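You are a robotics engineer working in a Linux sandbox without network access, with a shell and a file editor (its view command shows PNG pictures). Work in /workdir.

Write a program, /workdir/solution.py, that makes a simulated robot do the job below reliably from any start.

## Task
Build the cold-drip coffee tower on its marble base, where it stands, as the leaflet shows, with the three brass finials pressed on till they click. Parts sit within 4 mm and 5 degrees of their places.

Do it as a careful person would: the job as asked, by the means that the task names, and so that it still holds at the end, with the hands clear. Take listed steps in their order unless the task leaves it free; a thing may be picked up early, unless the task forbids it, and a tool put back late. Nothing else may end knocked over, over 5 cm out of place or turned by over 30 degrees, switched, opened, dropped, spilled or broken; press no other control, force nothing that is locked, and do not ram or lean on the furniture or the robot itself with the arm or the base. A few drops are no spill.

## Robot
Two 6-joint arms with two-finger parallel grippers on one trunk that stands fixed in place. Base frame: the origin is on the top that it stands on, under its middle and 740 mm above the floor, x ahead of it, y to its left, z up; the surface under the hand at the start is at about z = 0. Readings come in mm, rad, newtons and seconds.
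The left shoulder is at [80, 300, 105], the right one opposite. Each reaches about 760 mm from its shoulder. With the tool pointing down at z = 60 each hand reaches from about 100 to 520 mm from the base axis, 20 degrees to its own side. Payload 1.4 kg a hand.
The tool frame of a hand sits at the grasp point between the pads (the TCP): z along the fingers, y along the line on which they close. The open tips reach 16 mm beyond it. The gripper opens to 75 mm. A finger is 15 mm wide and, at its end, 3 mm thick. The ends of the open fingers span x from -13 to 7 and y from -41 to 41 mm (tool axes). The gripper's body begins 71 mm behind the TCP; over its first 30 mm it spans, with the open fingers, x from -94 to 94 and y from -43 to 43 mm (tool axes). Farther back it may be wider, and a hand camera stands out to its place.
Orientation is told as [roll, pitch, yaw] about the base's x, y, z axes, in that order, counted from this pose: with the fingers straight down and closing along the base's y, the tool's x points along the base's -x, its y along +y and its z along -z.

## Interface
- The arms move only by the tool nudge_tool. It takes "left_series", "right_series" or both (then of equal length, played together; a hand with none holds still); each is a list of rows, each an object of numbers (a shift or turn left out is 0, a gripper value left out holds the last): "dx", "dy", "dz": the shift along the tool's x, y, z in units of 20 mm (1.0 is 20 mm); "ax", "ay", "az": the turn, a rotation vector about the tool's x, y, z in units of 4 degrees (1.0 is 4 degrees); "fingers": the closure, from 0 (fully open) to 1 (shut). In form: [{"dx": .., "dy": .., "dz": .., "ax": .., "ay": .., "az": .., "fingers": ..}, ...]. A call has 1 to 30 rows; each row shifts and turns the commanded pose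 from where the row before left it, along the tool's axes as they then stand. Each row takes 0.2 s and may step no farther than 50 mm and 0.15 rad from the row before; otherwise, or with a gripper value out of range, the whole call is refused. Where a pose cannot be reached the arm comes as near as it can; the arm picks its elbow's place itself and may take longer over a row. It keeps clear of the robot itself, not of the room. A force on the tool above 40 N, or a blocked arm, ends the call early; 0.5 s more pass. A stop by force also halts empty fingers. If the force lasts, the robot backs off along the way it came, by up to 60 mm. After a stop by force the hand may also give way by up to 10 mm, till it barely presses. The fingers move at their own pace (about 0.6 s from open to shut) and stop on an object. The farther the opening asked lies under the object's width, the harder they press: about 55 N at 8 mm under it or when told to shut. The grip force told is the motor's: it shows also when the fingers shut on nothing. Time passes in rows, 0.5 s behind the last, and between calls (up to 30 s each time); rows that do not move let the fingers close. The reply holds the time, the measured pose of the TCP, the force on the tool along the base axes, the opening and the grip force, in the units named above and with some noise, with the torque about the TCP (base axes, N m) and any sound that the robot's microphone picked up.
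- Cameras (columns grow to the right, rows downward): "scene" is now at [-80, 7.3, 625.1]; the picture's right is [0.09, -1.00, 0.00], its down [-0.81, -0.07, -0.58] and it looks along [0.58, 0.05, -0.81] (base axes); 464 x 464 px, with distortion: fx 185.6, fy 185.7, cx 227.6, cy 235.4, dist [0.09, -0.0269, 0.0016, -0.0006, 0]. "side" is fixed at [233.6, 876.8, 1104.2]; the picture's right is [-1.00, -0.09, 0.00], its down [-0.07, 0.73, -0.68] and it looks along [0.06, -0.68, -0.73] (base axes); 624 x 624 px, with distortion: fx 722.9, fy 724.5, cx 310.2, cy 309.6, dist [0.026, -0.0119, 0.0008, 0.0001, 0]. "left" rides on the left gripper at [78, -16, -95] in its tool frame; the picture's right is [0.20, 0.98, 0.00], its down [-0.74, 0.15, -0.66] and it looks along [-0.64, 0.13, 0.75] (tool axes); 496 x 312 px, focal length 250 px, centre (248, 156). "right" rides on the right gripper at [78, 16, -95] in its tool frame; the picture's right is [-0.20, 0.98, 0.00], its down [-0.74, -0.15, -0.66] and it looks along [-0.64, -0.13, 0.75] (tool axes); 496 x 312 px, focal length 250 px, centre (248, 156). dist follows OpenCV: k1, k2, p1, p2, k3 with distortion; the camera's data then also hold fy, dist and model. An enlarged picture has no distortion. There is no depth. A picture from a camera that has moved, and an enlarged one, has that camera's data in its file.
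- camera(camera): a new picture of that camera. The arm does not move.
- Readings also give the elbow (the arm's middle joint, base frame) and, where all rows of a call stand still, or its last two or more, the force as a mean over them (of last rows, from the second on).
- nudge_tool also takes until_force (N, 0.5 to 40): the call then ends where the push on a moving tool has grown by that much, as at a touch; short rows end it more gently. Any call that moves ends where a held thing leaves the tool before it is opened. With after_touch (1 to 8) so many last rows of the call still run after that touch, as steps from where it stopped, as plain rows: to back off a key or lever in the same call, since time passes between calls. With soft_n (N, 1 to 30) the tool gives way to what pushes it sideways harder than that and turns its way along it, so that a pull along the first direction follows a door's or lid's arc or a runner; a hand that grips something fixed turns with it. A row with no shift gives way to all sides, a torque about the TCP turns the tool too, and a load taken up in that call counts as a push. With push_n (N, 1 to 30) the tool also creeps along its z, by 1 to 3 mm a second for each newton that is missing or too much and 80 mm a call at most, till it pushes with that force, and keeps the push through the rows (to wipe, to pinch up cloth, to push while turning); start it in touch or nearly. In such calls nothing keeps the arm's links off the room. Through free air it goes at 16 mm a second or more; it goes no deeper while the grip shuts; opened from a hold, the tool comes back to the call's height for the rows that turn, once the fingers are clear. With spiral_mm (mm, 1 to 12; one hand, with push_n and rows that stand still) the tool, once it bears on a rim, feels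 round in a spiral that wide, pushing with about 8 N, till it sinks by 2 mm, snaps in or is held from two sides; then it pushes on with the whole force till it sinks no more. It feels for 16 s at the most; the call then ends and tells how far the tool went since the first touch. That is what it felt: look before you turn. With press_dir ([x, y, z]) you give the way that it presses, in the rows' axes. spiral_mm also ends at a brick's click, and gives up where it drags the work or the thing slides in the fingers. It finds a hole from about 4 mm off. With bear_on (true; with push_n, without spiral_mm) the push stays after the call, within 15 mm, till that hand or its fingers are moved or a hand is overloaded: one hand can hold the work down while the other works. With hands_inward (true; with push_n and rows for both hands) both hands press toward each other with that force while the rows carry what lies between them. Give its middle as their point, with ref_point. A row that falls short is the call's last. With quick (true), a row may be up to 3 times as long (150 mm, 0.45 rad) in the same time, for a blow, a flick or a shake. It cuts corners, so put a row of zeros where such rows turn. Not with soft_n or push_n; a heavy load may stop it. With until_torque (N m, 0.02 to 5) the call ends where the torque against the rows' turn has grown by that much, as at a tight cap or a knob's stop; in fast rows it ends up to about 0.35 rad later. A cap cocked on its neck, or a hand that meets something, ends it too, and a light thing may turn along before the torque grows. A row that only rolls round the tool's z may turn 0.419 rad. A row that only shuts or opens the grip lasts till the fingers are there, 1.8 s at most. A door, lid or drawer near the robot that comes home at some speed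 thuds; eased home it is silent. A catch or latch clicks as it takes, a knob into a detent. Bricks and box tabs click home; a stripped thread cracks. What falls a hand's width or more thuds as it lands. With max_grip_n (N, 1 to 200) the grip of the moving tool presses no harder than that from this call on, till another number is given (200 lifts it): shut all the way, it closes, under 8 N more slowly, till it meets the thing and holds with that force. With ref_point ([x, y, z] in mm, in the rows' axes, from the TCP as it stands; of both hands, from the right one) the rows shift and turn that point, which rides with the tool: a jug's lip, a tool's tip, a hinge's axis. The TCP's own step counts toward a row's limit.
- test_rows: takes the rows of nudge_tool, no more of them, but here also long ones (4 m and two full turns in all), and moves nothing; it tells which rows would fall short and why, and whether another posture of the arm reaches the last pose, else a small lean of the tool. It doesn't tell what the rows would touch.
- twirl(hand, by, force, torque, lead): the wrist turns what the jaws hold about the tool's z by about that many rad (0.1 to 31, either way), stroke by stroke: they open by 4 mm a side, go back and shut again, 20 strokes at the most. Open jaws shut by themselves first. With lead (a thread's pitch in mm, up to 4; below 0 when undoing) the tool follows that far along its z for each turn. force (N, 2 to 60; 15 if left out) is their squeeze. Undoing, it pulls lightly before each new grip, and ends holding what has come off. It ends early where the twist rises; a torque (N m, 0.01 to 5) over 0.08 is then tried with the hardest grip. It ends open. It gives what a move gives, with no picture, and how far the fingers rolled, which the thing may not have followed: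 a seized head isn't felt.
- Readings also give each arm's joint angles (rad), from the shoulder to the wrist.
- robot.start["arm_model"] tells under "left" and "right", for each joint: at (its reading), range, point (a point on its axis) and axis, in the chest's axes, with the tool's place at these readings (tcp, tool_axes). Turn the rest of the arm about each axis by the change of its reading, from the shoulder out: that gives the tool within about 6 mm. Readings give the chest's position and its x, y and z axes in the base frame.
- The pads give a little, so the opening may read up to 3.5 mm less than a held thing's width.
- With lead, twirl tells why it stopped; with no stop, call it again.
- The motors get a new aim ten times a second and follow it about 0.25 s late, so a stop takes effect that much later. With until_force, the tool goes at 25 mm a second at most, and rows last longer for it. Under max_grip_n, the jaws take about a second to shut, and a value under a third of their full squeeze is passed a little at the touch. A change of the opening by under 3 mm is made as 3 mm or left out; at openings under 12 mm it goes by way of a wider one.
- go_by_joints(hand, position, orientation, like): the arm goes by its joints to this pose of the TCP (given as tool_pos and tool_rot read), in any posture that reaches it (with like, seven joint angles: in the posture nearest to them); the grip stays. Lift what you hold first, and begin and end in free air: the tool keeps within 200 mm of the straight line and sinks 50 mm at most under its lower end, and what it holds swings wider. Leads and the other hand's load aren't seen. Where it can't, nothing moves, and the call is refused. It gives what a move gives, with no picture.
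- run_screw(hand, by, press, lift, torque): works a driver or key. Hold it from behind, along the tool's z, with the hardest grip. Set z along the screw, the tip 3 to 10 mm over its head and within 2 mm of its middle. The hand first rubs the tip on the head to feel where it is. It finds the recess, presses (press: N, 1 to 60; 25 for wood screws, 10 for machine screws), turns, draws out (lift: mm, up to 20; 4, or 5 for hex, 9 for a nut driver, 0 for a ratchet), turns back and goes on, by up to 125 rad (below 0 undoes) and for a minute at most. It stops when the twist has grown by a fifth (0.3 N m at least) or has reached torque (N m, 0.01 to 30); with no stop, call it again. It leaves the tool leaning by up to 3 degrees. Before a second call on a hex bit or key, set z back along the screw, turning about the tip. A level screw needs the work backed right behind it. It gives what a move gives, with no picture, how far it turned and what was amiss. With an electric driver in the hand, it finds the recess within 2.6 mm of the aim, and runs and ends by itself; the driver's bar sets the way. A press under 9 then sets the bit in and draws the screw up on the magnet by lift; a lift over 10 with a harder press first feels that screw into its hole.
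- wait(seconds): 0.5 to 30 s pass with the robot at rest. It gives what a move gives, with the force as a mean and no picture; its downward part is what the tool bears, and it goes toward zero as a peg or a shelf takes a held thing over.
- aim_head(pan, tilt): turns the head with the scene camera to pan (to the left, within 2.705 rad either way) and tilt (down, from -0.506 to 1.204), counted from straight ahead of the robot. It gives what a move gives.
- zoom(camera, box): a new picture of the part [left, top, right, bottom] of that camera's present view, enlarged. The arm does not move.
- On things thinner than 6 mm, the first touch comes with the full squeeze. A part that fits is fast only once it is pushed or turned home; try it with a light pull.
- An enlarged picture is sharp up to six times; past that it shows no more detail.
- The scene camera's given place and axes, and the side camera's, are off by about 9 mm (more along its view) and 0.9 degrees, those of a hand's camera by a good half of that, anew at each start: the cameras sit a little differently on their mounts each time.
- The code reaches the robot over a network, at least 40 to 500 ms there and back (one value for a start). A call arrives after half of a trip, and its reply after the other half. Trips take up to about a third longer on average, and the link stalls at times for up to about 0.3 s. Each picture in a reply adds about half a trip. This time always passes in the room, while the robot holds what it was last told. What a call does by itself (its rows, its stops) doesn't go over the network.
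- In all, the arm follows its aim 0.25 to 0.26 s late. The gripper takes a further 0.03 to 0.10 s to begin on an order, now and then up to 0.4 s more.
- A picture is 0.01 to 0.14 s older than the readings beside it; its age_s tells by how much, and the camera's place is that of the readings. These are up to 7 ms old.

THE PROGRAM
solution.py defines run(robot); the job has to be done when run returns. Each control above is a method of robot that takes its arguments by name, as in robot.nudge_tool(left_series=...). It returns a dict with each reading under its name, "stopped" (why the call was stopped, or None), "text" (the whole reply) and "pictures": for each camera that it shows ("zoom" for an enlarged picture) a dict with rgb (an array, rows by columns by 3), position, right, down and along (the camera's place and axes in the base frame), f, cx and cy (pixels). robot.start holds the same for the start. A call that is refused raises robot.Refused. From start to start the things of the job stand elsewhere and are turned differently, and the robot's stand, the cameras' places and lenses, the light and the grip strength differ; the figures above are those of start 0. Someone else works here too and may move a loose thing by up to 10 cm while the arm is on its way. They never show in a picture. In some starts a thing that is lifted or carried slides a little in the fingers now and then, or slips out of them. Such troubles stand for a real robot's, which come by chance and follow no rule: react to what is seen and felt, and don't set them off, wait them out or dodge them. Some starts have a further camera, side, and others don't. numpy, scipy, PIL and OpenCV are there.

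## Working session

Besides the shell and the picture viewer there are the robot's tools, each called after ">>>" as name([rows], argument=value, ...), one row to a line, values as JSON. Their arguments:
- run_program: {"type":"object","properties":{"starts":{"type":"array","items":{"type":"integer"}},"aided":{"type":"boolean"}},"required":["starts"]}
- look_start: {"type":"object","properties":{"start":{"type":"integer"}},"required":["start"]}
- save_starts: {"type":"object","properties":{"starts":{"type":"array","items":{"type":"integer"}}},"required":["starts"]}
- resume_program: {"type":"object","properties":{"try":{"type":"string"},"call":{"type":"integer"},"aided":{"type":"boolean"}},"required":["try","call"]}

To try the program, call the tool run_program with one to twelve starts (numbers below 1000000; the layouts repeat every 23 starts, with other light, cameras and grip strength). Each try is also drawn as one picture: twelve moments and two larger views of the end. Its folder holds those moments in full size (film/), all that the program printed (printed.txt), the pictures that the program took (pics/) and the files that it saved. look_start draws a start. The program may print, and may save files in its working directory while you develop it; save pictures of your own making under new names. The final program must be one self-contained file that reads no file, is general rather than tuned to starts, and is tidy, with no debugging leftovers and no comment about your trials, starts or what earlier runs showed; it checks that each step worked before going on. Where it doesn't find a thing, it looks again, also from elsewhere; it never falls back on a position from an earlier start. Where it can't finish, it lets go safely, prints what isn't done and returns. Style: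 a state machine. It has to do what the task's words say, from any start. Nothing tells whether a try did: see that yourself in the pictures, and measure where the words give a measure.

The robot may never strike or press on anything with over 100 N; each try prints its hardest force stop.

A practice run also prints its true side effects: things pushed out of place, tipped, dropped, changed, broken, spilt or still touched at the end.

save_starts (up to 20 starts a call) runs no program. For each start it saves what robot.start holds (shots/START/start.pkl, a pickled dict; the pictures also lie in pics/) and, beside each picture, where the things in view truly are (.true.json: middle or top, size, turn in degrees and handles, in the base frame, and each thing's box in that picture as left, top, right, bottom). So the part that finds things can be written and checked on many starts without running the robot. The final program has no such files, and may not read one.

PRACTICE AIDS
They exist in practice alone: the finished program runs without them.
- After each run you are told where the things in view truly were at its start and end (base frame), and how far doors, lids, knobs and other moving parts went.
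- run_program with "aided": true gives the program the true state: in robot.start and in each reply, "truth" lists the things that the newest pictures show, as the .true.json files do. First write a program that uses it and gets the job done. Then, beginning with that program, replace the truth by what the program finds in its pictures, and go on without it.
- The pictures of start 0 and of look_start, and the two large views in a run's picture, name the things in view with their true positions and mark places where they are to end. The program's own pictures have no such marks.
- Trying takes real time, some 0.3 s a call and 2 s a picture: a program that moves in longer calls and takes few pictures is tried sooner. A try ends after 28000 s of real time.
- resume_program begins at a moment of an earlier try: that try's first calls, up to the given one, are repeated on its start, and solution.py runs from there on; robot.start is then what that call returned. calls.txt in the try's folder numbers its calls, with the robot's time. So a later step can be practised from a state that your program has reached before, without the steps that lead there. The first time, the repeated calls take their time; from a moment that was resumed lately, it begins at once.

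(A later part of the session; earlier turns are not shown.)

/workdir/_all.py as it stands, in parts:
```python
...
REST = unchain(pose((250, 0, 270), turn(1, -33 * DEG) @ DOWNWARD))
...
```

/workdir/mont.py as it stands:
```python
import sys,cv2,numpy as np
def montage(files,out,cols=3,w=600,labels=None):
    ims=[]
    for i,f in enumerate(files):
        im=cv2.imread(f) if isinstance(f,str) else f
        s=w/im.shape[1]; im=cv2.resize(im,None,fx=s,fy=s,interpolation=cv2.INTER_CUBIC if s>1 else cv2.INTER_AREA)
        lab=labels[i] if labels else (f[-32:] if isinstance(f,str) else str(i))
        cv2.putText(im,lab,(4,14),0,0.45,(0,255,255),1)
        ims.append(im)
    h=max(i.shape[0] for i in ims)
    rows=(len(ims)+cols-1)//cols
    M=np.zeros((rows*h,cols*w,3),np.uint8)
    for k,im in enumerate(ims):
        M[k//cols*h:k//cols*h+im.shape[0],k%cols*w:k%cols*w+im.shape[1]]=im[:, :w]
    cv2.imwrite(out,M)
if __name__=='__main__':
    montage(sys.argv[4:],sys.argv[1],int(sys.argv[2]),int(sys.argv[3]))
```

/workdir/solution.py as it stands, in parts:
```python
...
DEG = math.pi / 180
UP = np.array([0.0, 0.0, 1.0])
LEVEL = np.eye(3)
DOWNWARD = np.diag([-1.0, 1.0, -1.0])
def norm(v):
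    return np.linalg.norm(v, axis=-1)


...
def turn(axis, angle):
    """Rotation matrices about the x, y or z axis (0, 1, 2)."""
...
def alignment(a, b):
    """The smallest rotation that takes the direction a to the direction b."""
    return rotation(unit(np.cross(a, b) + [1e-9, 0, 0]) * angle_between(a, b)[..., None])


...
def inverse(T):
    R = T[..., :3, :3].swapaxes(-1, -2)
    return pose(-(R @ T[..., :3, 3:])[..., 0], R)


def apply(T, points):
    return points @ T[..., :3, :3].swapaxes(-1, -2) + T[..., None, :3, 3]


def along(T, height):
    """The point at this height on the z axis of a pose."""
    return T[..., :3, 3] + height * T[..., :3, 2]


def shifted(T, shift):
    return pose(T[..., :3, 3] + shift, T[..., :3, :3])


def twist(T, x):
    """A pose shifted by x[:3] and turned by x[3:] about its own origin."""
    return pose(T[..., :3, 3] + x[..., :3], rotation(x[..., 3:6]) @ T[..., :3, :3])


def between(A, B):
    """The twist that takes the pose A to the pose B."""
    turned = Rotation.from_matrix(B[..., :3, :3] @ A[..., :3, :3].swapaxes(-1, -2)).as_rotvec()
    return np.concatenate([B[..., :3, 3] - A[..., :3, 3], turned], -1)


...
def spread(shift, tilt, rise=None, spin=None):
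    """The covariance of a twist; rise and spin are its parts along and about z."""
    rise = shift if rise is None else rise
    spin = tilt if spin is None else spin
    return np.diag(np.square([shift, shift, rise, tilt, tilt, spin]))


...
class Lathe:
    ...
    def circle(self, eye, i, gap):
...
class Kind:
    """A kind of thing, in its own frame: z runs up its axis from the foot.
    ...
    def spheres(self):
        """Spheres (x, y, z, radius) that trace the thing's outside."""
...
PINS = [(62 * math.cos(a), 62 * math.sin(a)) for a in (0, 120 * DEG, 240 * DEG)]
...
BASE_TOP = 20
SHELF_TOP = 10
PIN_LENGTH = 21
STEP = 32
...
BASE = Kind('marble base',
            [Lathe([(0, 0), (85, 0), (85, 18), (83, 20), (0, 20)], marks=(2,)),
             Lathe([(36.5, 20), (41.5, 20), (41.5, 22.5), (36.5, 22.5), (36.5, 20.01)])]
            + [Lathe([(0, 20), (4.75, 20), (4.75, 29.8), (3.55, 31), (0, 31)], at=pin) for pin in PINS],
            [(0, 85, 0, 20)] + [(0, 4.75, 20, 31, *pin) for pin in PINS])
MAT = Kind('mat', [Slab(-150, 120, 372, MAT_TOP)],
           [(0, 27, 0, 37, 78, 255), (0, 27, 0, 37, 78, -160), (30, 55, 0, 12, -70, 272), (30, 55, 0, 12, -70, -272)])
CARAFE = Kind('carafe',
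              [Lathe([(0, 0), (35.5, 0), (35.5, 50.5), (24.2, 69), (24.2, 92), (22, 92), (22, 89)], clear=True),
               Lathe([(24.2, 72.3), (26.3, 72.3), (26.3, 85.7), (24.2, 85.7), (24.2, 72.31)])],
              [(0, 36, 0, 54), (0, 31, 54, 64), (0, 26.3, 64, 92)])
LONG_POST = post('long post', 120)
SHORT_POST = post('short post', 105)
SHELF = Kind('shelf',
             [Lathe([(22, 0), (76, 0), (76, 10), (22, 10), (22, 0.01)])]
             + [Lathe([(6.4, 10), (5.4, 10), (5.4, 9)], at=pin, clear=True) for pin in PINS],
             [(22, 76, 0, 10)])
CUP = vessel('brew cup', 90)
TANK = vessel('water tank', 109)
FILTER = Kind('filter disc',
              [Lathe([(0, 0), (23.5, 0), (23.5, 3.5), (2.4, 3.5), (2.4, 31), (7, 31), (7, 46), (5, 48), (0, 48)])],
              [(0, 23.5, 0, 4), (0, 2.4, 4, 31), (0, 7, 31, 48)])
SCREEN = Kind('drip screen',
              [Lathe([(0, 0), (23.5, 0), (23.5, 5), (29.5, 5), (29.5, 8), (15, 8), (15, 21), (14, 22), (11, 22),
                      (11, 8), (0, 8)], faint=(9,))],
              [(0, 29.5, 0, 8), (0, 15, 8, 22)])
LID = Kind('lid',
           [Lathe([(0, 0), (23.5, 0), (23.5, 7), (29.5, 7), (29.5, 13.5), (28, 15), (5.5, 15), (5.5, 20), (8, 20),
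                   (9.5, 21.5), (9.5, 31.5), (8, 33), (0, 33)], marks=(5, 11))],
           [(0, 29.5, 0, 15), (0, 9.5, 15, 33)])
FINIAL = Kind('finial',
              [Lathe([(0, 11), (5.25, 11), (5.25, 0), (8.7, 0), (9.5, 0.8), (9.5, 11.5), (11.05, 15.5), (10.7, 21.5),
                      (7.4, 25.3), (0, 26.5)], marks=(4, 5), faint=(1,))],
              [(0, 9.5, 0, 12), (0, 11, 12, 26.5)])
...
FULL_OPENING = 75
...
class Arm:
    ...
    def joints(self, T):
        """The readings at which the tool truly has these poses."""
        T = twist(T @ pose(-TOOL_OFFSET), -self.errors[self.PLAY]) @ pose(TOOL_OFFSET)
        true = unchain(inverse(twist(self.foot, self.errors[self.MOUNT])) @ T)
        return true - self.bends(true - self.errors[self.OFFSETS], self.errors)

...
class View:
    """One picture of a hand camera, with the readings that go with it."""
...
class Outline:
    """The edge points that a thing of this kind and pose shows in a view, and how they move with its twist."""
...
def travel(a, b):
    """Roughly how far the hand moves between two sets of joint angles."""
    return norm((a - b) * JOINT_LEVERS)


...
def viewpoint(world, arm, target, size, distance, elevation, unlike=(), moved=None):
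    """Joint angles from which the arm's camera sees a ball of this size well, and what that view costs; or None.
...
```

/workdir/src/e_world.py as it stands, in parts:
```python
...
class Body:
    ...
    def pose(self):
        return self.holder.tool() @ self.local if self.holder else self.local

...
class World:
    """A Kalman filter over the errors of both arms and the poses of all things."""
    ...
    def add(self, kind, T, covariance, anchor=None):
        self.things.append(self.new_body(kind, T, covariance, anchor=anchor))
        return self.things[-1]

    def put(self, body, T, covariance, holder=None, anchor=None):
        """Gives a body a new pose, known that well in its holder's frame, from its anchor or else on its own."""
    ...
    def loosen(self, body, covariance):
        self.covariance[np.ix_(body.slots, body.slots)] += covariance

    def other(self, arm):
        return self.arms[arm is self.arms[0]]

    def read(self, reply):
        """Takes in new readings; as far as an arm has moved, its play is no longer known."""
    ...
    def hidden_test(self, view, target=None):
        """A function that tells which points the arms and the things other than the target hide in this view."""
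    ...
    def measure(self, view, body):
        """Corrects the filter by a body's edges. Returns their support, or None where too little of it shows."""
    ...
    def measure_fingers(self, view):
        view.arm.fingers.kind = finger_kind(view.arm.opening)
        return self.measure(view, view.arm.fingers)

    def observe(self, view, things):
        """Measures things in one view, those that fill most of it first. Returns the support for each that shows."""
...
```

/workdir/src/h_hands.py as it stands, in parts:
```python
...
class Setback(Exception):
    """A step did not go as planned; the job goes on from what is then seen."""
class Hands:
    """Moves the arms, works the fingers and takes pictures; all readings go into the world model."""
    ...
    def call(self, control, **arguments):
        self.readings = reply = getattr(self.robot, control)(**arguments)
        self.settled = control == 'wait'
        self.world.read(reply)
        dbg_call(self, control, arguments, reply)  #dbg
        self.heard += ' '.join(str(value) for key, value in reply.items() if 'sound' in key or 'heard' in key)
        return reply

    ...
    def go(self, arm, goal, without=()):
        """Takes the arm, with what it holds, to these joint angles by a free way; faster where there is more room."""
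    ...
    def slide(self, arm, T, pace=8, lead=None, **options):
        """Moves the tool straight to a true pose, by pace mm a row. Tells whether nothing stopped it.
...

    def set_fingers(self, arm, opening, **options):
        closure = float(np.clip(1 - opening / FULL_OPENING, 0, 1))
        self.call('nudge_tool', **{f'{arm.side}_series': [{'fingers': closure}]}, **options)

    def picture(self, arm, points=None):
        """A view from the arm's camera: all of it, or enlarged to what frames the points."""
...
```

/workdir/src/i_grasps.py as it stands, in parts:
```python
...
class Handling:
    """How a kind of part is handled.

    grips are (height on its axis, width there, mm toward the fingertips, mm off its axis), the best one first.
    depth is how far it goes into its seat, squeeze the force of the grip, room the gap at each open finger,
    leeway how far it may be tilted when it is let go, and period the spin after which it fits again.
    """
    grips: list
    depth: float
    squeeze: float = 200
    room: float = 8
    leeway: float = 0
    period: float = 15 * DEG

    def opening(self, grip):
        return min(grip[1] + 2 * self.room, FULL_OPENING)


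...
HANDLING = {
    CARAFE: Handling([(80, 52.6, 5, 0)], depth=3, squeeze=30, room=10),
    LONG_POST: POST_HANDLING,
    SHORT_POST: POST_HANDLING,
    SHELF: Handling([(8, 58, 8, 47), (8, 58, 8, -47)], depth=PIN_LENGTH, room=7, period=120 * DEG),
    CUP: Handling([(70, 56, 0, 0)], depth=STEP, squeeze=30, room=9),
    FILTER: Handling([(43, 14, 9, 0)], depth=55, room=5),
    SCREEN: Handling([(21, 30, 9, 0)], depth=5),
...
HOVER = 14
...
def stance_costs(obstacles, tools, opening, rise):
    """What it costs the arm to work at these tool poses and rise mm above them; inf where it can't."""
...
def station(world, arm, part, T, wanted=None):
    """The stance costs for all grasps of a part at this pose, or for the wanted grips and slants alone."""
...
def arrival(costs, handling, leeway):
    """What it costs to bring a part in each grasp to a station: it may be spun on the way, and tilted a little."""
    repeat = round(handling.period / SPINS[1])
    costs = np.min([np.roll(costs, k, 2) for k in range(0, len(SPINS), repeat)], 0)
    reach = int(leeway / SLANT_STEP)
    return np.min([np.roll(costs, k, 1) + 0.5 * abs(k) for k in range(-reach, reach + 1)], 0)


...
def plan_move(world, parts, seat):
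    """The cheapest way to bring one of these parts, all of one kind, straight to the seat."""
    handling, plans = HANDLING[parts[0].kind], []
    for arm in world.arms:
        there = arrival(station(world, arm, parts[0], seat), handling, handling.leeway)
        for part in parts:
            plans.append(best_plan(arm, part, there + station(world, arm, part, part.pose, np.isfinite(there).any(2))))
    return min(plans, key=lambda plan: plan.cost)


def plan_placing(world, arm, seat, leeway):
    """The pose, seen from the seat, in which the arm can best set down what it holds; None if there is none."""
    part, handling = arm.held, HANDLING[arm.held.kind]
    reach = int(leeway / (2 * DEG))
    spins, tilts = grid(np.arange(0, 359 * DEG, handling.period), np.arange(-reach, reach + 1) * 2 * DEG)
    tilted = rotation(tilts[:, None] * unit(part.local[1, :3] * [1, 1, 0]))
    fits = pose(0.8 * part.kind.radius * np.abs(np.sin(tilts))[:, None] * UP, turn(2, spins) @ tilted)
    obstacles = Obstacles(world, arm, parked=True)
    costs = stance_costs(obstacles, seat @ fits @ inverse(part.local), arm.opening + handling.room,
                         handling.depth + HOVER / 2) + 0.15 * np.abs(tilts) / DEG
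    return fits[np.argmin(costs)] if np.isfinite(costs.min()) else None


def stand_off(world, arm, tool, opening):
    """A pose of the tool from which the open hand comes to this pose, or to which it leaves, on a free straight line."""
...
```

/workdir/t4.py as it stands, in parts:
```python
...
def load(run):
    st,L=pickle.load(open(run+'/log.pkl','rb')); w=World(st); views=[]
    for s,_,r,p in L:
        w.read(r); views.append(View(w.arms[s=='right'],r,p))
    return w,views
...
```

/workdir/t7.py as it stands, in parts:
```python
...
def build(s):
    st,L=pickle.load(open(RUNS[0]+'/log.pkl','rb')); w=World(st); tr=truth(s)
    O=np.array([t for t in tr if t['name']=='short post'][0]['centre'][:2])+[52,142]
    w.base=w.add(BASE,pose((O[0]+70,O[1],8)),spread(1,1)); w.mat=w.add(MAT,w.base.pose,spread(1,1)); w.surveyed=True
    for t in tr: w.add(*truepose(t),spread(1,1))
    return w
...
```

```bash
cd /workdir && python - <<'EOF'
p='src/i_grasps.py'; s=open(p).read()
s=s.replace("""    leeway how far it may be tilted when it is let go, and period the spin after which it fits again.
""","""    leeway and fall how far it may be tilted and above its seat when it is let go, and period the spin after which
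    it fits again.
""")
s=s.replace("""    leeway: float = 0
""","""    leeway: float = 0
    fall: float = 0
""")
s=s.replace("depth=55, room=5)","depth=55, room=5, fall=6)")
s=s.replace("arrival(station(world, arm, parts[0], seat), handling, handling.leeway)","arrival(station(world, arm, parts[0], shifted(seat, handling.fall * UP)), handling, handling.leeway)")
s=s.replace("""    costs = stance_costs(obstacles, seat @ fits @ inverse(part.local), arm.opening + handling.room,
                         handling.depth + HOVER / 2) + 0.15 * np.abs(tilts) / DEG
""","""    tools = seat @ shifted(fits, handling.fall * UP) @ inverse(part.local)
    costs = stance_costs(obstacles, tools, arm.opening + handling.room, handling.depth - handling.fall + HOVER / 2)
    costs += 0.15 * np.abs(tilts) / DEG
""")
open(p,'w').write(s)
EOF
cat > src/k_job.py <<'EOF'
# --------------------------------------------------------------------------------------------------------- job

@dataclass(eq=False)
class Step:
    """A step of the leaflet: a part of this kind goes to this point of the parts that the carrying steps placed."""
    name: str
    kind: Kind
    carriers: list
    point: tuple
    part: Body = None
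    setbacks: int = 0


def leaflet(base):
    base = Step('base', BASE, [], (), base)
    carafe = Step('carafe', CARAFE, [base], (0, 0, BASE_TOP))
    long_posts = [Step(f'long post {i + 1}', LONG_POST, [base], (*pin, BASE_TOP)) for i, pin in enumerate(PINS)]
    lower = Step('lower shelf', SHELF, long_posts, (0, 0, LONG_POST.height - PIN_LENGTH))
    cup = Step('brew cup', CUP, [lower], (0, 0, SHELF_TOP - STEP))
    disc = Step('filter disc', FILTER, [cup], (0, 0, STEP + 3))
    screen = Step('drip screen', SCREEN, [cup], (0, 0, CUP.height - HANDLING[SCREEN].depth))
    short_posts = [Step(f'short post {i + 1}', SHORT_POST, [below], (0, 0, LONG_POST.height - PIN_LENGTH + SHELF_TOP))
                   for i, below in enumerate(long_posts)]
    upper = Step('upper shelf', SHELF, short_posts, (0, 0, SHORT_POST.height - PIN_LENGTH))
    finials = [Step(f'finial {i + 1}', FINIAL, [below], (0, 0, SHORT_POST.height - PIN_LENGTH + SHELF_TOP))
               for i, below in enumerate(short_posts)]
    tank = Step('water tank', TANK, [upper], (0, 0, SHELF_TOP - STEP))
    lid = Step('lid', LID, [tank], (0, 0, TANK.height - HANDLING[LID].depth))
    return [carafe, long_posts[0], long_posts[2], long_posts[1], lower, cup, disc, screen, *short_posts, upper,
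            *finials, tank, lid]


class State(Enum):
    SURVEY = auto()
    CHOOSE = auto()
    REACH = auto()
    GRASP = auto()
    CARRY = auto()
    SEAT = auto()
    RELEASE = auto()
    CHECK = auto()
    END = auto()


class Job:
    def __init__(self, robot):
        self.world = World(robot.start)
        self.hands = Hands(robot, self.world)
        self.steps = self.step = self.plan = self.fit = self.lead = None

    def run(self, state=State.SURVEY):
        while state is not State.END:
            dbg_state(self, state)  #dbg
            try:
                state = getattr(self, state.name.lower())()
            except Setback as setback:
                print(setback)
                state = State.END

    def survey(self):
        dbg_survey(self)  #dbg
        self.steps = leaflet(self.world.base)
        return State.CHOOSE

    def seat_pose(self):
        points = np.array([apply(carrier.part.pose, np.array([self.step.point], float))[0] for carrier in self.step.carriers])
        centre, R = points.mean(0), self.world.base.pose[:3, :3]
        if len(points) > 1:
            spokes = (points - centre) @ R
            R = R @ turn(2, np.angle(np.vdot(np.array(PINS) @ [1, 1j], spokes @ [1, 1j, 0])))
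        return pose(centre, R)

    def surroundings(self):
        """The placed parts that show where the seat is."""
        steps, found = list(self.step.carriers), []
        while steps:
            step = steps.pop(0)
            steps += step.carriers
            if step.part not in found and along(step.part.pose, step.kind.height)[2] > self.seat_pose()[2, 3] - 125:
                found.append(step.part)
        return found + [step.part for step in self.steps if step.kind is SHELF and step.part and step.part not in found]

    def park(self, arm):
        if travel(arm.q, REST) > 30:
            self.hands.go(arm, REST)

    def look(self, arm, things, points=None):
        view = self.hands.picture(arm, points)
        supports = self.world.observe(view, things)
        dbg_view(self, view, things, supports)  #dbg
        return supports

    def steer(self, arm, T, tolerance=0.5, tries=4, pace=8):
        for _ in range(tries):
            error = between(arm.tool(), T)
            dbg('   steer', error[:3].round(1), (error[3:] / DEG).round(1))  #dbg
            if norm(error[:2]) < tolerance and abs(error[2]) < 2 * tolerance and norm(error[3:]) < 2 * tolerance * DEG:
                break
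            if not self.hands.slide(arm, T, pace, pause=1):
                raise Setback(f'the {arm.side} hand was stopped')

    def choose(self):
        self.step = next((step for step in self.steps if not step.part), None)
        if self.step is None:
            return State.END
        placed = [step.part for step in self.steps]
        parts = [thing for thing in self.world.things if thing.kind is self.step.kind and thing not in placed]
        if not parts:  #dbg
            self.steps.remove(self.step)  #dbg
            return State.CHOOSE  #dbg
        self.plan = plan_move(self.world, parts, self.seat_pose())
        dbg(self.step.name, self.plan.arm.side, 'cost', round(self.plan.cost, 1), 'slant', round(math.atan2(-self.plan.grasp[2, 0], -self.plan.grasp[2, 2]) / DEG), self.plan.grip)  #dbg
        if not np.isfinite(self.plan.cost):
            raise Setback(f'no grasp serves for the {self.step.name}')
        return State.REACH

    def reach(self):
        world, arm, part = self.world, self.plan.arm, self.plan.part
        opening = HANDLING[part.kind].opening(self.plan.grip)
        self.park(world.other(arm))
        self.hands.set_fingers(arm, opening)
        self.hands.go(arm, arm.joints(stand_off(world, arm, part.pose @ self.plan.grasp, opening)))
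        world.loosen(part, spread(2, 1 * DEG, 0.5))
        near = [thing for thing in world.things if norm(thing.middle - part.middle) < 110 + thing.kind.radius]
        self.look(arm, near)
        return State.GRASP

    def grasp(self):
        world, arm, part = self.world, self.plan.arm, self.plan.part
        handling, width = HANDLING[part.kind], self.plan.grip[1]
        tool = part.pose @ self.plan.grasp
        start = stand_off(world, arm, tool, arm.opening)
        self.steer(arm, start, 1.5, 1)
        self.steer(arm, twist(start, 0.6 * between(start, tool)), 1, 1)
        self.look(arm, [part])
        self.steer(arm, part.pose @ self.plan.grasp, 0.8, 3, 6)
        self.hands.set_fingers(arm, 0, max_grip_n=handling.squeeze)
        dbg('   gap', arm.opening, 'for', width)  #dbg
        local = inverse(arm.tool()) @ part.pose
        local = shifted(local, [0, -apply(local, (self.plan.grasp @ pose())[None, :3, 3])[0, 1], 0])
        world.put(part, local, spread(1.5, 2 * DEG), holder=arm)
        arm.held = part
        if not self.hands.slide(arm, shifted(arm.tool(), (min(handling.depth, 35) + HOVER) * UP), 6):
            raise Setback('the lift was stopped')
        self.look(arm, [part])
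        dbg('   in hand', dbg_twist(inverse(self.plan.grasp), part.local), 'gap', arm.opening)  #dbg
        return State.CARRY

    def target(self, height):
        """The tool's pose that has the part so high over its seat."""
        return self.seat_pose() @ shifted(self.fit, height * UP) @ inverse(self.plan.part.local)

    def offset(self):
        return between(self.seat_pose() @ self.fit, self.plan.part.pose)

    def watch(self, both=True):
        world, arm, part = self.world, self.plan.arm, self.plan.part
        things = self.surroundings() + [part]
        self.look(arm, things)
        if both:
            points = np.vstack([apply(T, part.kind.spheres()[:, :3]) for T in (part.pose, self.seat_pose())])
            self.look(world.other(arm), things, np.vstack([points + shift for shift in np.r_[LEVEL, -LEVEL] * 35]))
        dbg('   offset', dbg_twist(self.seat_pose() @ self.fit, part.pose), 'F', arm.force)  #dbg

    def carry(self):
        world, arm, part = self.world, self.plan.arm, self.plan.part
        handling, observer = HANDLING[part.kind], world.other(arm)
        self.fit = plan_placing(world, arm, self.seat_pose(), handling.leeway)
        if self.fit is None:
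            raise Setback(f'the {self.step.name} cannot be set down as it is held')
        self.hands.go(arm, arm.joints(self.target(handling.depth + HOVER)))
        world.loosen(part, spread(1, 1.5 * DEG))
        self.look(arm, self.surroundings() + [part])
        spot = along(self.seat_pose(), handling.depth + HOVER)
        found = viewpoint(world, observer, spot, max(2 * part.kind.radius, 40), 200, 35 * DEG, [arm.camera.pose[:3, 3]], {part: None})
        if found:
            self.hands.set_fingers(observer, FULL_OPENING)
            self.hands.go(observer, found[0])
        self.watch()
        dbg_zoom(self, observer, part)  #dbg
        return State.SEAT

    def seat(self):
        world, arm, part = self.world, self.plan.arm, self.plan.part
        handling = HANDLING[part.kind]
        self.steer(arm, self.target(handling.depth + 7), 0.6, 2)
        self.watch()
        self.steer(arm, self.target(handling.depth + 2.5), 0.4, 4)
        self.watch(False)
        self.lead = arm.command - arm.q
        floor = handling.fall or -3
        for height in sorted({max(handling.depth - 5, floor), max(handling.depth - 15, floor), floor}, reverse=True):
            self.hands.slide(arm, self.target(height), 3, self.lead, pause=1, until_force=25)
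            dbg('   down to', height, 'reads', dbg_twist(self.seat_pose() @ self.fit, part.pose), 'F', arm.force)  #dbg
            world.strain(arm)
            self.watch(False)
            if self.offset()[2] > max(height, 0) + 3:
                self.hands.press(arm, 10, spiral_mm=4)
                dbg('   spiral reads', dbg_twist(self.seat_pose() @ self.fit, part.pose), 'F', arm.force)  #dbg
                world.strain(arm)
                self.watch(False)
                break
        if part.kind is FINIAL:
            self.hands.press(arm, 28)
            dbg('   press reads', dbg_twist(self.seat_pose() @ self.fit, part.pose), 'F', arm.force)  #dbg
            world.strain(arm)
            self.watch(False)
        return State.RELEASE

    def release(self):
        world, arm, part = self.world, self.plan.arm, self.plan.part
        handling = HANDLING[part.kind]
        self.hands.slide(arm, self.target(handling.fall or max(self.offset()[2], 0) - 0.5), 3, self.lead)
        self.hands.set_fingers(arm, handling.opening(self.plan.grip))
        arm.held = None
        world.put(part, self.seat_pose() @ pose(R=self.fit[:3, :3] @ alignment(UP, self.fit[2, :3])),
                  spread(1.5, 1.5 * DEG, 3, 0.5 * DEG), anchor=self.step.carriers[0].part)
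        world.strain(arm)
        if not self.hands.slide(arm, stand_off(world, arm, arm.tool(), arm.opening), 6):
            raise Setback('the hand was stopped as it left')
        return State.CHECK

    def check(self):
        self.watch()
        self.step.part = self.plan.part
        return State.CHOOSE


def run(robot):
    job = Job(robot)
    job.run()
EOF
python - <<'EOF'
p='/workdir/src/e_world.py'; s=open(p).read()
s=s.replace('''    def other(self, arm):''','''    def strain(self, arm):
        """Allows for a touch, which bends the arm and may shift what it holds."""
        play = arm.slots[arm.PLAY]
        self.covariance[play, play] += (2 * arm.ERROR_SIZES[arm.PLAY]) ** 2
        if arm.held:
            self.loosen(arm.held, spread(0.5, 0.7 * DEG))

    def other(self, arm):''')
open(p,'w').write(s)
p='/workdir/src/h_hands.py'; s=open(p).read()
s=s.replace('''    def set_fingers(self''','''    def press(self, arm, force, rows=10, **options):
        """Pushes straight down with this force."""
        down = (-arm.tool()[2, :3]).tolist()
        self.call('nudge_tool', **{f'{arm.side}_series': [{'dx': 0.0}] * rows}, push_n=force, press_dir=down, **options)
        arm.command = arm.q

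    def set_fingers(self''')
open(p,'w').write(s)
EOF
cat > dbg.py <<'EOF'


# ---- development hooks
import pickle, time, os, traceback
np.set_printoptions(suppress=True, linewidth=200, precision=2)
DBG = {'calls': 0, 'views': 0, 'truth': [], 'log': open('log.txt', 'w')}
def dbg(*a):
    print(*a, file=DBG['log'], flush=True)
def dbg_twist(A, B):
    d = between(A, B); return '%s %s' % (d[:3].round(1), (d[3:] / DEG).round(1))
def dbg_call(hands, control, arguments, reply):
    DBG['calls'] += 1
    known = ('time', 'left_', 'right_', 'chest', 'head pan', 'stopped', 'text', 'pictures', 'truth')
    odd = {k: v for k, v in reply.items() if not k.startswith(known)}
    if reply['stopped'] or odd or 'push_n' in arguments:
        dbg('   !!', reply['stopped'], odd, [l for l in reply['text'].split('\n') if not l.startswith(known)][:6])
def dbg_state(job, state):
    dbg('[%s] t=%.0f cpu=%.0f call=%d' % (state.name, job.hands.readings['time'], time.process_time(), DBG['calls']))
    if state is State.CHOOSE or state is State.SEAT:
        robot, job.hands.robot = job.hands.robot, None
        readings, job.hands.readings = job.hands.readings, {k: v for k, v in job.hands.readings.items() if k != 'pictures'}
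        with open('state_%d.pkl' % DBG['calls'], 'wb') as f: DbgPickler(f).dump((job, state.name))
        job.hands.robot, job.hands.readings = robot, readings
class DbgPickler(pickle.Pickler):
    def persistent_id(self, o):
        for k, v in globals().items():
            if v is o and (isinstance(o, (Kind, type))): return k
        return None
class DbgUnpickler(pickle.Unpickler):
    def persistent_load(self, k): return globals()[k]
def dbg_draw(world, view, things, scale=1.5):
    im = cv2.resize((255 * (view.picture['rgb'][:, :, ::-1] / 255) ** 0.7).astype(np.uint8), None, fx=scale, fy=scale, interpolation=cv2.INTER_CUBIC)
    for t in things:
        o = Outline(view, t.kind, t.pose, world.hidden_test(view, t), 7)
        for p in (o.pixels + 0.5) * scale - 0.5: cv2.circle(im, (int(p[0] * 16), int(p[1] * 16)), 10, (0, 255, 0), -1, cv2.LINE_AA, 4)
    return im[::-1, ::-1]
def dbg_view(job, view, things, supports):
    DBG['views'] += 1; DBG['calls'] += 1
    cv2.imwrite('v%03d.jpg' % DBG['views'], dbg_draw(job.world, view, things))
    with open('v%03d.pkl' % DBG['views'], 'wb') as f:
        pickle.dump(dict(side=view.arm.side, pose=view.pose, pic={k: v for k, v in view.picture.items() if k != 'rgb'}, png=cv2.imencode('.png', view.picture['rgb'])[1],
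                         things=[(t.kind.name, t.pose, t.holder is not None, t in things) for t in job.world.things],
                         arms=[(a.q, a.errors.copy(), a.opening) for a in job.world.arms]), f)
    dbg('   v%03d' % DBG['views'], view.arm.side[0], ' '.join('%s:%.2f' % (t.kind.name.split()[0], s) for t, s in supports.items()))
def dbg_zoom(job, observer, part):
    if part.kind in (LONG_POST, SHORT_POST): return
    points = apply(part.pose, part.kind.spheres()[:, :3])
    for arm in (observer, part.holder):
        view = job.hands.picture(arm, np.vstack([points + s for s in np.r_[LEVEL, -LEVEL] * 14]))
        dbg_view(job, view, [part], {})
NAMES = {'long post': LONG_POST, 'short post': SHORT_POST, 'round shelf': SHELF, 'carafe': CARAFE, 'brew cup': CUP, 'water tank': TANK, 'filter disc': FILTER, 'drip screen': SCREEN, 'tank lid': LID, 'brass finial': FINIAL}
def dbg_survey(job):
    w, h = job.world, job.hands
    truth = list(h.robot.start['truth']); truth = truth if isinstance(truth[0], dict) else h.robot.start['truth']['things']
    O = np.array(min([t for t in truth if t['name'] == 'short post'], key=lambda t: t['centre'][0])['centre'][:2]) + [52, 142]
    for a in w.arms:
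        h.set_fingers(a, 30); h.slide(a, a.foot @ pose((325, 0, 235), turn(1, -33 * DEG) @ DOWNWARD), pace=14); h.set_fingers(a, 75)
    views = []
    for a in w.arms:
        sg = 1 if a.side == 'left' else -1; eyes = {}
        for spot, d, el in [((420, 20 * sg), 330, 55), ((420, 20 * sg), 330, 55), ((230, 120 * sg), 330, 55), ((450, 250 * sg), 300, 45)]:
            r = viewpoint(w, a, np.r_[spot, 20.], 100, d, el * DEG, eyes.get(spot, []))
            h.go(a, r[0]); eyes.setdefault(spot, []).append(a.camera.pose[:3, 3])
            if not h.settled: h.call('wait', seconds=0.5)
            reply = h.robot.camera(camera=a.side); DBG['calls'] += 1
            views.append(View(a, h.readings, reply['pictures'][a.side]))
            for t in reply.get('truth', []):
                truth = [u for u in truth if u['name'] != t['name'] or norm(np.array(u['centre']) - t['centre']) > 20] + [t]
        h.go(a, REST)
    for v in views[:2] + views[4:6]: w.read(v.readings); w.measure_fingers(v)
    w.base = base = w.add(Kind('disc', BASE.shape[:2], BASE.tubes[:1]), pose((O[0] + 70, O[1], 8)), spread(10, 0.05 * DEG, 0.5, 1 * DEG))
    for v in views: w.read(v.readings); w.measure(v, base); v.maps = {}
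    base.kind = BASE; w.mat = w.add(MAT, base.pose, spread(2, 0.01 * DEG, 0.1, 0.2 * DEG), anchor=base)
    for t in truth:
        if t['name'] not in NAMES: continue
        K = NAMES[t['name']]
        R = turn(2, t['yaw'] * DEG + np.pi) @ turn(1, t['tilt'] * DEG) if K is not SHELF else turn(2, (t['yaw'] + 90) * DEG)
        w.add(K, base.pose @ pose(np.array(t['centre']) - [O[0] + 70, O[1], 8], R) @ pose((0, 0, -K.height / 2)), spread(1, (0.3 if t['tilt'] == 0 else 3) * DEG, 0.5, 1 * DEG), anchor=base)
    for a in w.arms: w.covariance[a.slots, a.slots] += (0.2 * a.ERROR_SIZES) ** 2
    for v in views:
        w.read(v.readings); s = w.observe(v, w.things); dbg_view(job, v, w.things, s); DBG['calls'] -= 1; v.maps = {}
    w.read(h.readings); w.surveyed = True
    dbg('things', len(w.things))
def run(robot):
    try:
        if RESUME:
            with open(RESUME, 'rb') as f: job, state = DbgUnpickler(f).load()
            job.hands.robot = robot; DBG['calls'] = int(RESUME.split('_')[-1][:-4])
            job.run(State[state])
        else:
            Job(robot).run()
    except Exception:
        dbg(traceback.format_exc()); print(traceback.format_exc()[-400:])
EOF
cat > build.sh <<'EOF'
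#!/bin/bash
# build.sh dev [state.pkl] | final
cd /workdir
if [ "$1" = dev ]; then (cat src/*.py dbg.py; echo "RESUME = '$2'") > solution.py
else cat src/*.py | grep -v '#dbg$' > solution.py; fi
python -c "import ast;ast.parse(open('/workdir/solution.py').read())"; wc -l solution.py
EOF
chmod +x build.sh; ./build.sh dev
python - <<'EOF'
import re
s=open('/workdir/lib.py').read()
print(s[:300])
EOF
```

```text
1540 solution.py
import glob,pickle,time,json,sys,os
exec(compile(''.join(open(f).read() for f in sorted(glob.glob('/workdir/src/*.py'))),'/workdir/_all.py','exec'))
open('/workdir/_all.py','w').write(''.join(open(f).read() for f in sorted(glob.glob('/workdir/src/*.py'))))
from mont import montage
np.set_printoption
```

>>> run_program(starts=[13,1], aided=true)

```text
start 13: the program ran to its end; ended at 577 s after 395 calls; force stops 0; side effects: tower screen is still touched; picture: runs/012_start13/film.png
truly, at the start (base frame, mm): long post middle [308.0, 192.0, 79.0], turned -90.0 degrees; short post middle [308.0, -92.0, 71.0], turned -90.0 degrees; long post middle [362.0, 192.0, 79.0], turned -90.0 degrees; short post middle [362.0, -92.0, 71.0], turned -90.0 degrees; long post middle [416.0, 192.0, 79.0], turned -90.0 degrees; short post middle [416.0, -92.0, 71.0], turned -90.0 degrees; round shelf middle [360.0, 322.0, 25.0], turned -90.0 degrees; round shelf middle [360.0, -222.0, 25.0], turned -90.0 degrees; carafe middle [508.0, 210.0, 54.0], turned -90.0 degrees; brew cup middle [508.0, 305.0, 59.0], turned -90.0 degrees; water tank middle [508.0, -110.0, 68.0], turned -90.0 degrees; filter disc middle [498.0, 412.0, 32.0], turned 72.0 degrees; drip screen middle [508.0, -288.0, 19.0], turned -90.0 degrees; tank lid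 middle [627.0, -211.0, 17.0], turned 12.0 degrees; brass finial middle [223.0, 226.0, 11.0], turned -63.0 degrees; brass finial middle [241.0, 167.0, 11.0], turned -21.0 degrees
truly, at the end (base frame, mm): long post middle [492.0, 50.0, 99.0], turned -105.0 degrees; short post middle [303.0, -104.0, 72.0], turned -83.0 degrees; long post middle [496.0, -73.0, 18.0], turned 89.0 degrees; short post middle [358.0, -105.0, 71.0], turned -83.0 degrees; long post middle [448.0, 171.0, 18.0], turned 81.0 degrees; short post middle [411.0, -104.0, 72.0], turned -87.0 degrees; round shelf middle [360.0, -74.0, 75.0], turned -8.0 degrees; round shelf middle [360.0, -222.0, 25.0], turned -90.0 degrees; carafe middle [431.0, 50.0, 74.0], turned -62.0 degrees; brew cup middle [173.0, 119.0, 31.0], turned -106.0 degrees; water tank middle [508.0, -110.0, 68.0], turned -90.0 degrees; filter disc middle [421.0, 52.0, 144.0], turned 29.0 degrees; drip screen middle [428.0, 30.0, 219.0], turned 15.0 degrees; tank lid middle [627.0, -211.0, 17.0], turned 12.0 degrees; brass finial middle [221.0, 225.0, 11.0], turned -126.0 degrees; brass finial middle [241.0, 167.0, 11.0], turned -21.0 degrees
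the left arm was stopped on its way

start 1: the program ran to its end; ended at 601 s after 373 calls; force stops 0; side effects: none; picture: runs/012_start1/film.png
truly, at the start (base frame, mm): long post middle [308.0, 92.0, 79.0], turned -90.0 degrees; short post middle [308.0, -192.0, 71.0], turned -90.0 degrees; long post middle [362.0, 92.0, 79.0], turned -90.0 degrees; short post middle [362.0, -192.0, 71.0], turned -90.0 degrees; long post middle [416.0, 92.0, 79.0], turned -90.0 degrees; short post middle [416.0, -192.0, 71.0], turned -90.0 degrees; round shelf middle [360.0, 222.0, 25.0], turned -90.0 degrees; round shelf middle [360.0, -322.0, 25.0], turned -90.0 degrees; carafe middle [501.0, 97.0, 54.0], turned -80.0 degrees; brew cup middle [508.0, 205.0, 59.0], turned -90.0 degrees; water tank middle [508.0, -210.0, 68.0], turned -90.0 degrees; filter disc middle [513.0, 329.0, 30.0], turned 81.0 degrees; drip screen middle [508.0, -388.0, 19.0], turned -90.0 degrees; tank lid middle [636.0, -363.0, 17.0], turned 141.0 degrees; brass finial middle [226.0, 83.0, 11.0], turned -128.0 degrees; brass finial middle [252.0, -66.0, 11.0], turned 20.0 degrees
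truly, at the end (base frame, mm): long post middle [481.0, -50.0, 99.0], turned -100.0 degrees; short post middle [308.0, -192.0, 71.0], turned -90.0 degrees; long post middle [390.0, -201.0, 18.0], turned -6.0 degrees; short post middle [362.0, -192.0, 71.0], turned -90.0 degrees; long post middle [547.0, 137.0, 17.0], turned -120.0 degrees; short post middle [416.0, -192.0, 71.0], turned -90.0 degrees; round shelf middle [360.0, 222.0, 25.0], turned -90.0 degrees; round shelf middle [415.0, -61.0, 134.0], turned -80.0 degrees; carafe middle [432.0, -50.0, 74.0], turned -120.0 degrees; brew cup middle [121.0, 25.0, 31.0], turned 0.0 degrees; water tank middle [508.0, -210.0, 68.0], turned -90.0 degrees; filter disc middle [533.0, 333.0, 29.0], turned 99.0 degrees; drip screen middle [508.0, -388.0, 19.0], turned -90.0 degrees; tank lid middle [636.0, -363.0, 17.0], turned 141.0 degrees; brass finial middle [224.0, 84.0, 11.0], turned 169.0 degrees; brass finial middle [252.0, -66.0, 11.0], turned 20.0 degrees
the left arm was stopped on its way
```

```bash
cd /workdir/runs/012_start13 && ls | head -20 | tr '\n' ' '; grep -n "" log.txt | sed -n 1,125p | cut -c1-220
```

```text
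calls.txt film film.png log.txt pics printed.txt solution.py state_101.pkl state_124.pkl state_147.pkl state_170.pkl state_194.pkl state_217.pkl state_243.pkl state_269.pkl state_295.pkl state_321.pkl state_34.pkl state_347.pkl state_373.pkl 1:[SURVEY] t=0 cpu=1 call=0
2:   !! None {"left joints allow a turn about the tool's z of": [2.094, -2.094]} ["left joints allow a turn about the tool's z of: [2.094, -2.094]"]
3:   !! None {"left joints allow a turn about the tool's z of": [2.094, -2.094]} ["left joints allow a turn about the tool's z of: [2.094, -2.094]"]
4:   !! None {"left joints allow a turn about the tool's z of": [2.094, -2.094]} ["left joints allow a turn about the tool's z of: [2.094, -2.094]"]
5:   !! None {"right joints allow a turn about the tool's z of": [2.094, -2.094]} ["right joints allow a turn about the tool's z of: [2.094, -2.094]"]
6:   !! None {"right joints allow a turn about the tool's z of": [2.094, -2.094]} ["right joints allow a turn about the tool's z of: [2.094, -2.094]"]
7:   !! None {"right joints allow a turn about the tool's z of": [2.094, -2.094]} ["right joints allow a turn about the tool's z of: [2.094, -2.094]"]
8:   !! None {"left joints allow a turn about the tool's z of": [3.316, -1.047]} ["left joints allow a turn about the tool's z of: [3.316, -1.047]"]
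9:   !! None {"left joints allow a turn about the tool's z of": [0.349, -3.84]} ["left joints allow a turn about the tool's z of: [0.349, -3.84]"]
10:   !! None {"left joints allow a turn about the tool's z of": [0.0, -0.873]} ["left joints allow a turn about the tool's z of: [0.0, -0.873]"]
11:   !! None {"left joints allow a turn about the tool's z of": [3.491, -0.698]} ["left joints allow a turn about the tool's z of: [3.491, -0.698]"]
12:   !! None {"left joints allow a turn about the tool's z of": [3.491, -0.873]} ["left joints allow a turn about the tool's z of: [3.491, -0.873]"]
13:   !! None {"left joints allow a turn about the tool's z of": [2.269, -2.269]} ["left joints allow a turn about the tool's z of: [2.269, -2.269]"]
14:   !! None {"right joints allow a turn about the tool's z of": [1.047, -3.316]} ["right joints allow a turn about the tool's z of: [1.047, -3.316]"]
15:   !! None {"right joints allow a turn about the tool's z of": [3.84, -0.349]} ["right joints allow a turn about the tool's z of: [3.84, -0.349]"]
16:   !! None {"right joints allow a turn about the tool's z of": [0.873, 0.0]} ["right joints allow a turn about the tool's z of: [0.873, 0.0]"]
17:   !! None {"right joints allow a turn about the tool's z of": [0.698, -3.665]} ["right joints allow a turn about the tool's z of: [0.698, -3.665]"]
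18:   !! None {"right joints allow a turn about the tool's z of": [0.873, -3.491]} ["right joints allow a turn about the tool's z of: [0.873, -3.491]"]
19:   !! None {"right joints allow a turn about the tool's z of": [2.269, -2.269]} ["right joints allow a turn about the tool's z of: [2.269, -2.269]"]
20:   v001 l marble:0.81 mat:0.76 carafe:0.68 lid:0.37 long:0.85 water:0.73 finial:0.83 long:0.85 long:0.83 shelf:0.80 finial:0.86 brew:0.75
21:   v002 l marble:0.85 mat:0.80 water:0.73 long:0.85 short:0.80 short:0.75 lid:0.79 drip:0.62 finial:0.79 shelf:0.80 short:0.87 long:0.79 long:0.88
22:   v003 l mat:0.83 marble:0.79 long:0.85 carafe:0.71 short:0.76 short:0.79 short:0.80 brew:0.76 long:0.76 shelf:0.82 long:0.82 shelf:0.82 water:0.73 lid:0.35 finial:0.84 finial:0.83
23:   v004 l shelf:0.86 carafe:0.64 mat:0.75 long:0.84 brew:0.74 long:0.85 filter:0.85 long:0.85
24:   v005 r marble:0.78 mat:0.78 shelf:0.80 water:0.69 short:0.84 short:0.80 lid:0.74 short:0.80 drip:0.64
25:   v006 r marble:0.77 carafe:0.67 mat:0.83 short:0.80 long:0.76 short:0.84 finial:0.72 finial:0.76 shelf:0.82 brew:0.75 filter:0.48 long:0.83 shelf:0.73 water:0.86
26:   v007 r mat:0.72 shelf:0.82 marble:0.81 short:0.73 lid:0.75 drip:0.62 carafe:0.64 water:0.68 short:0.57 short:0.80 long:0.86 long:0.86
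27:   v008 r shelf:0.82 water:0.68 mat:0.75 drip:0.66 lid:0.75
28:things 18
29:[CHOOSE] t=70 cpu=10 call=34
30:carafe left cost 0.7 slant 45 (80, 52.6, 5, 0)
31:[REACH] t=70 cpu=10 call=34
32:   !! None {"left joints allow a turn about the tool's z of": [2.269, -2.269]} ["left joints allow a turn about the tool's z of: [2.269, -2.269]"]
33:   !! None {"left joints allow a turn about the tool's z of": [1.047, -3.142]} ["left joints allow a turn about the tool's z of: [1.047, -3.142]"]
34:   v009 l carafe:0.80 marble:0.79 brew:0.80 long:0.83
35:[GRASP] t=84 cpu=11 call=38
36:   steer [ 1.6  1.  -3.6] [0.3 0.5 0.1]
37:   !! None {"left joints allow a turn about the tool's z of": [1.047, -3.142]} ["left joints allow a turn about the tool's z of: [1.047, -3.142]"]
38:   steer [  8.  -14.9 -15. ] [0.1 0.  0.2]
39:   !! None {"left joints allow a turn about the tool's z of": [1.222, -2.967]} ["left joints allow a turn about the tool's z of: [1.222, -2.967]"]
40:   v010 l carafe:0.75
41:   steer [  4.3 -11.3 -14.4] [ 0.1  0.6 -0. ]
42:   !! None {"left joints allow a turn about the tool's z of": [1.222, -2.967]} ["left joints allow a turn about the tool's z of: [1.222, -2.967]"]
43:   steer [ 0.7 -1.3  0.7] [ 0.1 -0.1 -0.2]
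44:   !! None {"left joints allow a turn about the tool's z of": [1.222, -2.967]} ["left joints allow a turn about the tool's z of: [1.222, -2.967]"]
45:   steer [0.7 0.5 1. ] [ 0.1 -0.2 -0.1]
46:   !! None {"left joints allow a turn about the tool's z of": [1.222, -2.967]} ["left joints allow a turn about the tool's z of: [1.222, -2.967]"]
47:   !! None {"left joints allow a turn about the tool's z of": [1.222, -2.967]} ["left joints allow a turn about the tool's z of: [1.222, -2.967]"]
48:   gap 51.5 for 52.6
49:   !! None {"left joints allow a turn about the tool's z of": [1.222, -2.967]} ["left joints allow a turn about the tool's z of: [1.222, -2.967]"]
50:   v011 l carafe:0.72
51:   in hand [ 0.3 -0.1 -1.1] [-0.  -0.7  0. ] gap 51.5
52:[CARRY] t=96 cpu=11 call=49
53:   !! None {"left joints allow a turn about the tool's z of": [2.094, -1.92]} ["left joints allow a turn about the tool's z of: [2.094, -1.92]"]
54:   v012 l carafe:0.75 marble:0.73
55:   !! None {"right joints allow a turn about the tool's z of": [2.269, -2.269]} ["right joints allow a turn about the tool's z of: [2.269, -2.269]"]
56:   !! None {"right joints allow a turn about the tool's z of": [2.443, -1.745]} ["right joints allow a turn about the tool's z of: [2.443, -1.745]"]
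57:   v013 l carafe:0.74 marble:0.74
58:   v014 r marble:0.70 carafe:0.63
59:   offset [-2.9  3.4 14.3] [ 0.9  0.8 -0.3] F [ 0.11 -0.02 -0.63]
60:   v015 r 
61:   v016 l 
62:[SEAT] t=109 cpu=13 call=59
63:   steer [ 1.8 -2.2 -4.3] [-0.9 -0.8  0.3]
64:   !! None {"left joints allow a turn about the tool's z of": [2.094, -1.92]} ["left joints allow a turn about the tool's z of: [2.094, -1.92]"]
65:   steer [ 1.7 -0.5  1.6] [-0.2 -0.7 -0.1]
66:   !! None {"left joints allow a turn about the tool's z of": [2.094, -1.92]} ["left joints allow a turn about the tool's z of: [2.094, -1.92]"]
67:   v017 l carafe:0.73 marble:0.70
68:   v018 r marble:0.69 carafe:0.62
69:   offset [0.8 0.4 7.6] [-0.1 -0.1  0.2] F [ 0.66 -0.45 -0.89]
70:   steer [-0.6 -0.4 -2.1] [ 0.1  0.1 -0.2]
71:   !! None {"left joints allow a turn about the tool's z of": [2.094, -1.92]} ["left joints allow a turn about the tool's z of: [2.094, -1.92]"]
72:   steer [ 0.3 -0.1  0.7] [-0.   0.2 -0.2]
73:   v019 l carafe:0.73 marble:0.69
74:   offset [0.7 0.4 5. ] [-0.  -0.1  0.2] F [ 0.66 -0.16 -1.05]
75:   !! None {"left joints allow a turn about the tool's z of": [2.094, -1.92]} ["left joints allow a turn about the tool's z of: [2.094, -1.92]"]
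76:   down to -2 reads [ 1.2 -0.4  1.8] [-0.1 -0.4  0.2] F [ 0.4 -0.4 -1.4]
77:   v020 l carafe:0.76 marble:0.72
78:   offset [ 3.1 -0.9  1. ] [0.1 0.  0.3] F [ 0.05  0.14 -0.87]
79:   !! None {"left joints allow a turn about the tool's z of": [2.094, -1.92]} ["left joints allow a turn about the tool's z of: [2.094, -1.92]"]
80:   down to -3 reads [ 2.3 -0.7  0.1] [-0.  -0.2  0.2] F [ 0.7 -0.4  0.4]
81:   v021 l carafe:0.77 marble:0.72
82:   offset [ 3.  -1.2  0.2] [0.1 0.2 0.3] F [ 0.63 -0.17  0.48]
83:[RELEASE] t=122 cpu=15 call=73
84:   !! None {"left joints allow a turn about the tool's z of": [2.094, -1.92]} ["left joints allow a turn about the tool's z of: [2.094, -1.92]"]
85:   !! None {"left joints allow a turn about the tool's z of": [2.094, -1.92]} ["left joints allow a turn about the tool's z of: [2.094, -1.92]"]
86:   !! None {"left joints allow a turn about the tool's z of": [2.094, -1.92]} ["left joints allow a turn about the tool's z of: [2.094, -1.92]"]
87:[CHECK] t=127 cpu=15 call=76
88:   v022 l carafe:0.79 marble:0.75
89:   v023 r marble:0.70 carafe:0.65
90:   offset [-0.6  0.3  0.5] [ 0.4  0.6 -0. ] F [ 0.55 -0.41  0.06]
91:[CHOOSE] t=128 cpu=15 call=79
92:long post 1 left cost 1.1 slant 50 (92, 18.6, 3, 0)
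93:[REACH] t=128 cpu=16 call=79
94:   !! None {"right joints allow a turn about the tool's z of": [2.269, -2.269]} ["right joints allow a turn about the tool's z of: [2.269, -2.269]"]
95:   !! None {"left joints allow a turn about the tool's z of": [2.094, -1.92]} ["left joints allow a turn about the tool's z of: [2.094, -1.92]"]
96:   !! None {"left joints allow a turn about the tool's z of": [2.443, -1.92]} ["left joints allow a turn about the tool's z of: [2.443, -1.92]"]
97:   v024 l shelf:0.84 long:0.86 long:0.76 long:0.88
98:[GRASP] t=142 cpu=18 call=84
99:   steer [-0.2  1.1 -0.2] [ 0.5  0.3 -0.2]
100:   steer [ 17.5  -3.4 -15.7] [ 0.5  0.3 -0.2]
101:   !! None {"left joints allow a turn about the tool's z of": [2.443, -1.92]} ["left joints allow a turn about the tool's z of: [2.443, -1.92]"]
102:   v025 l long:0.82
103:   steer [ 14.6  -4.  -12. ] [0.2 1.  0.1]
104:   !! None {"left joints allow a turn about the tool's z of": [2.443, -1.92]} ["left joints allow a turn about the tool's z of: [2.443, -1.92]"]
105:   steer [0.3 1.  2.3] [-0.6 -0.3 -0. ]
106:   !! None {"left joints allow a turn about the tool's z of": [2.443, -1.92]} ["left joints allow a turn about the tool's z of: [2.443, -1.92]"]
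107:   steer [-0.4 -0.2  0.7] [-0.  -0.1  0.4]
108:   !! None {"left joints allow a turn about the tool's z of": [2.443, -1.92]} ["left joints allow a turn about the tool's z of: [2.443, -1.92]"]
109:   gap 17.7 for 18.6
110:   !! None {"left joints allow a turn about the tool's z of": [2.443, -1.92]} ["left joints allow a turn about the tool's z of: [2.443, -1.92]"]
111:   v026 l long:0.86
112:   in hand [-0.3 -0.9 -1.2] [ 0.2  0.1 -0.5] gap 17.7
113:[CARRY] t=152 cpu=19 call=93
114:   !! None {"left joints allow a turn about the tool's z of": [2.094, -2.094]} ["left joints allow a turn about the tool's z of: [2.094, -2.094]"]
115:   v027 l long:0.85
116:   !! None {"right joints allow a turn about the tool's z of": [2.269, -2.269]} ["right joints allow a turn about the tool's z of: [2.269, -2.269]"]
117:   !! None {"right joints allow a turn about the tool's z of": [3.491, -0.698]} ["right joints allow a turn about the tool's z of: [3.491, -0.698]"]
118:   v028 l long:0.85
119:   v029 r marble:0.72 long:0.87
120:   offset [-2.3 -3.6 24. ] [-0.8 -0.4 -0.1] F [-0.26 -0.02 -0.69]
121:[SEAT] t=166 cpu=20 call=101
122:   steer [ 2.9  2.3 -6. ] [0.8 0.4 0.1]
123:   !! None {"left joints allow a turn about the tool's z of": [2.094, -2.094]} ["left joints allow a turn about the tool's z of: [2.094, -2.094]"]
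124:   steer [ 0.9 -0.8  0.9] [-0.4  0.  -0.2]
125:   !! None {"left joints allow a turn about the tool's z of": [2.094, -2.094]} ["left joints allow a turn about the tool's z of: [2.094, -2.094]"]
```

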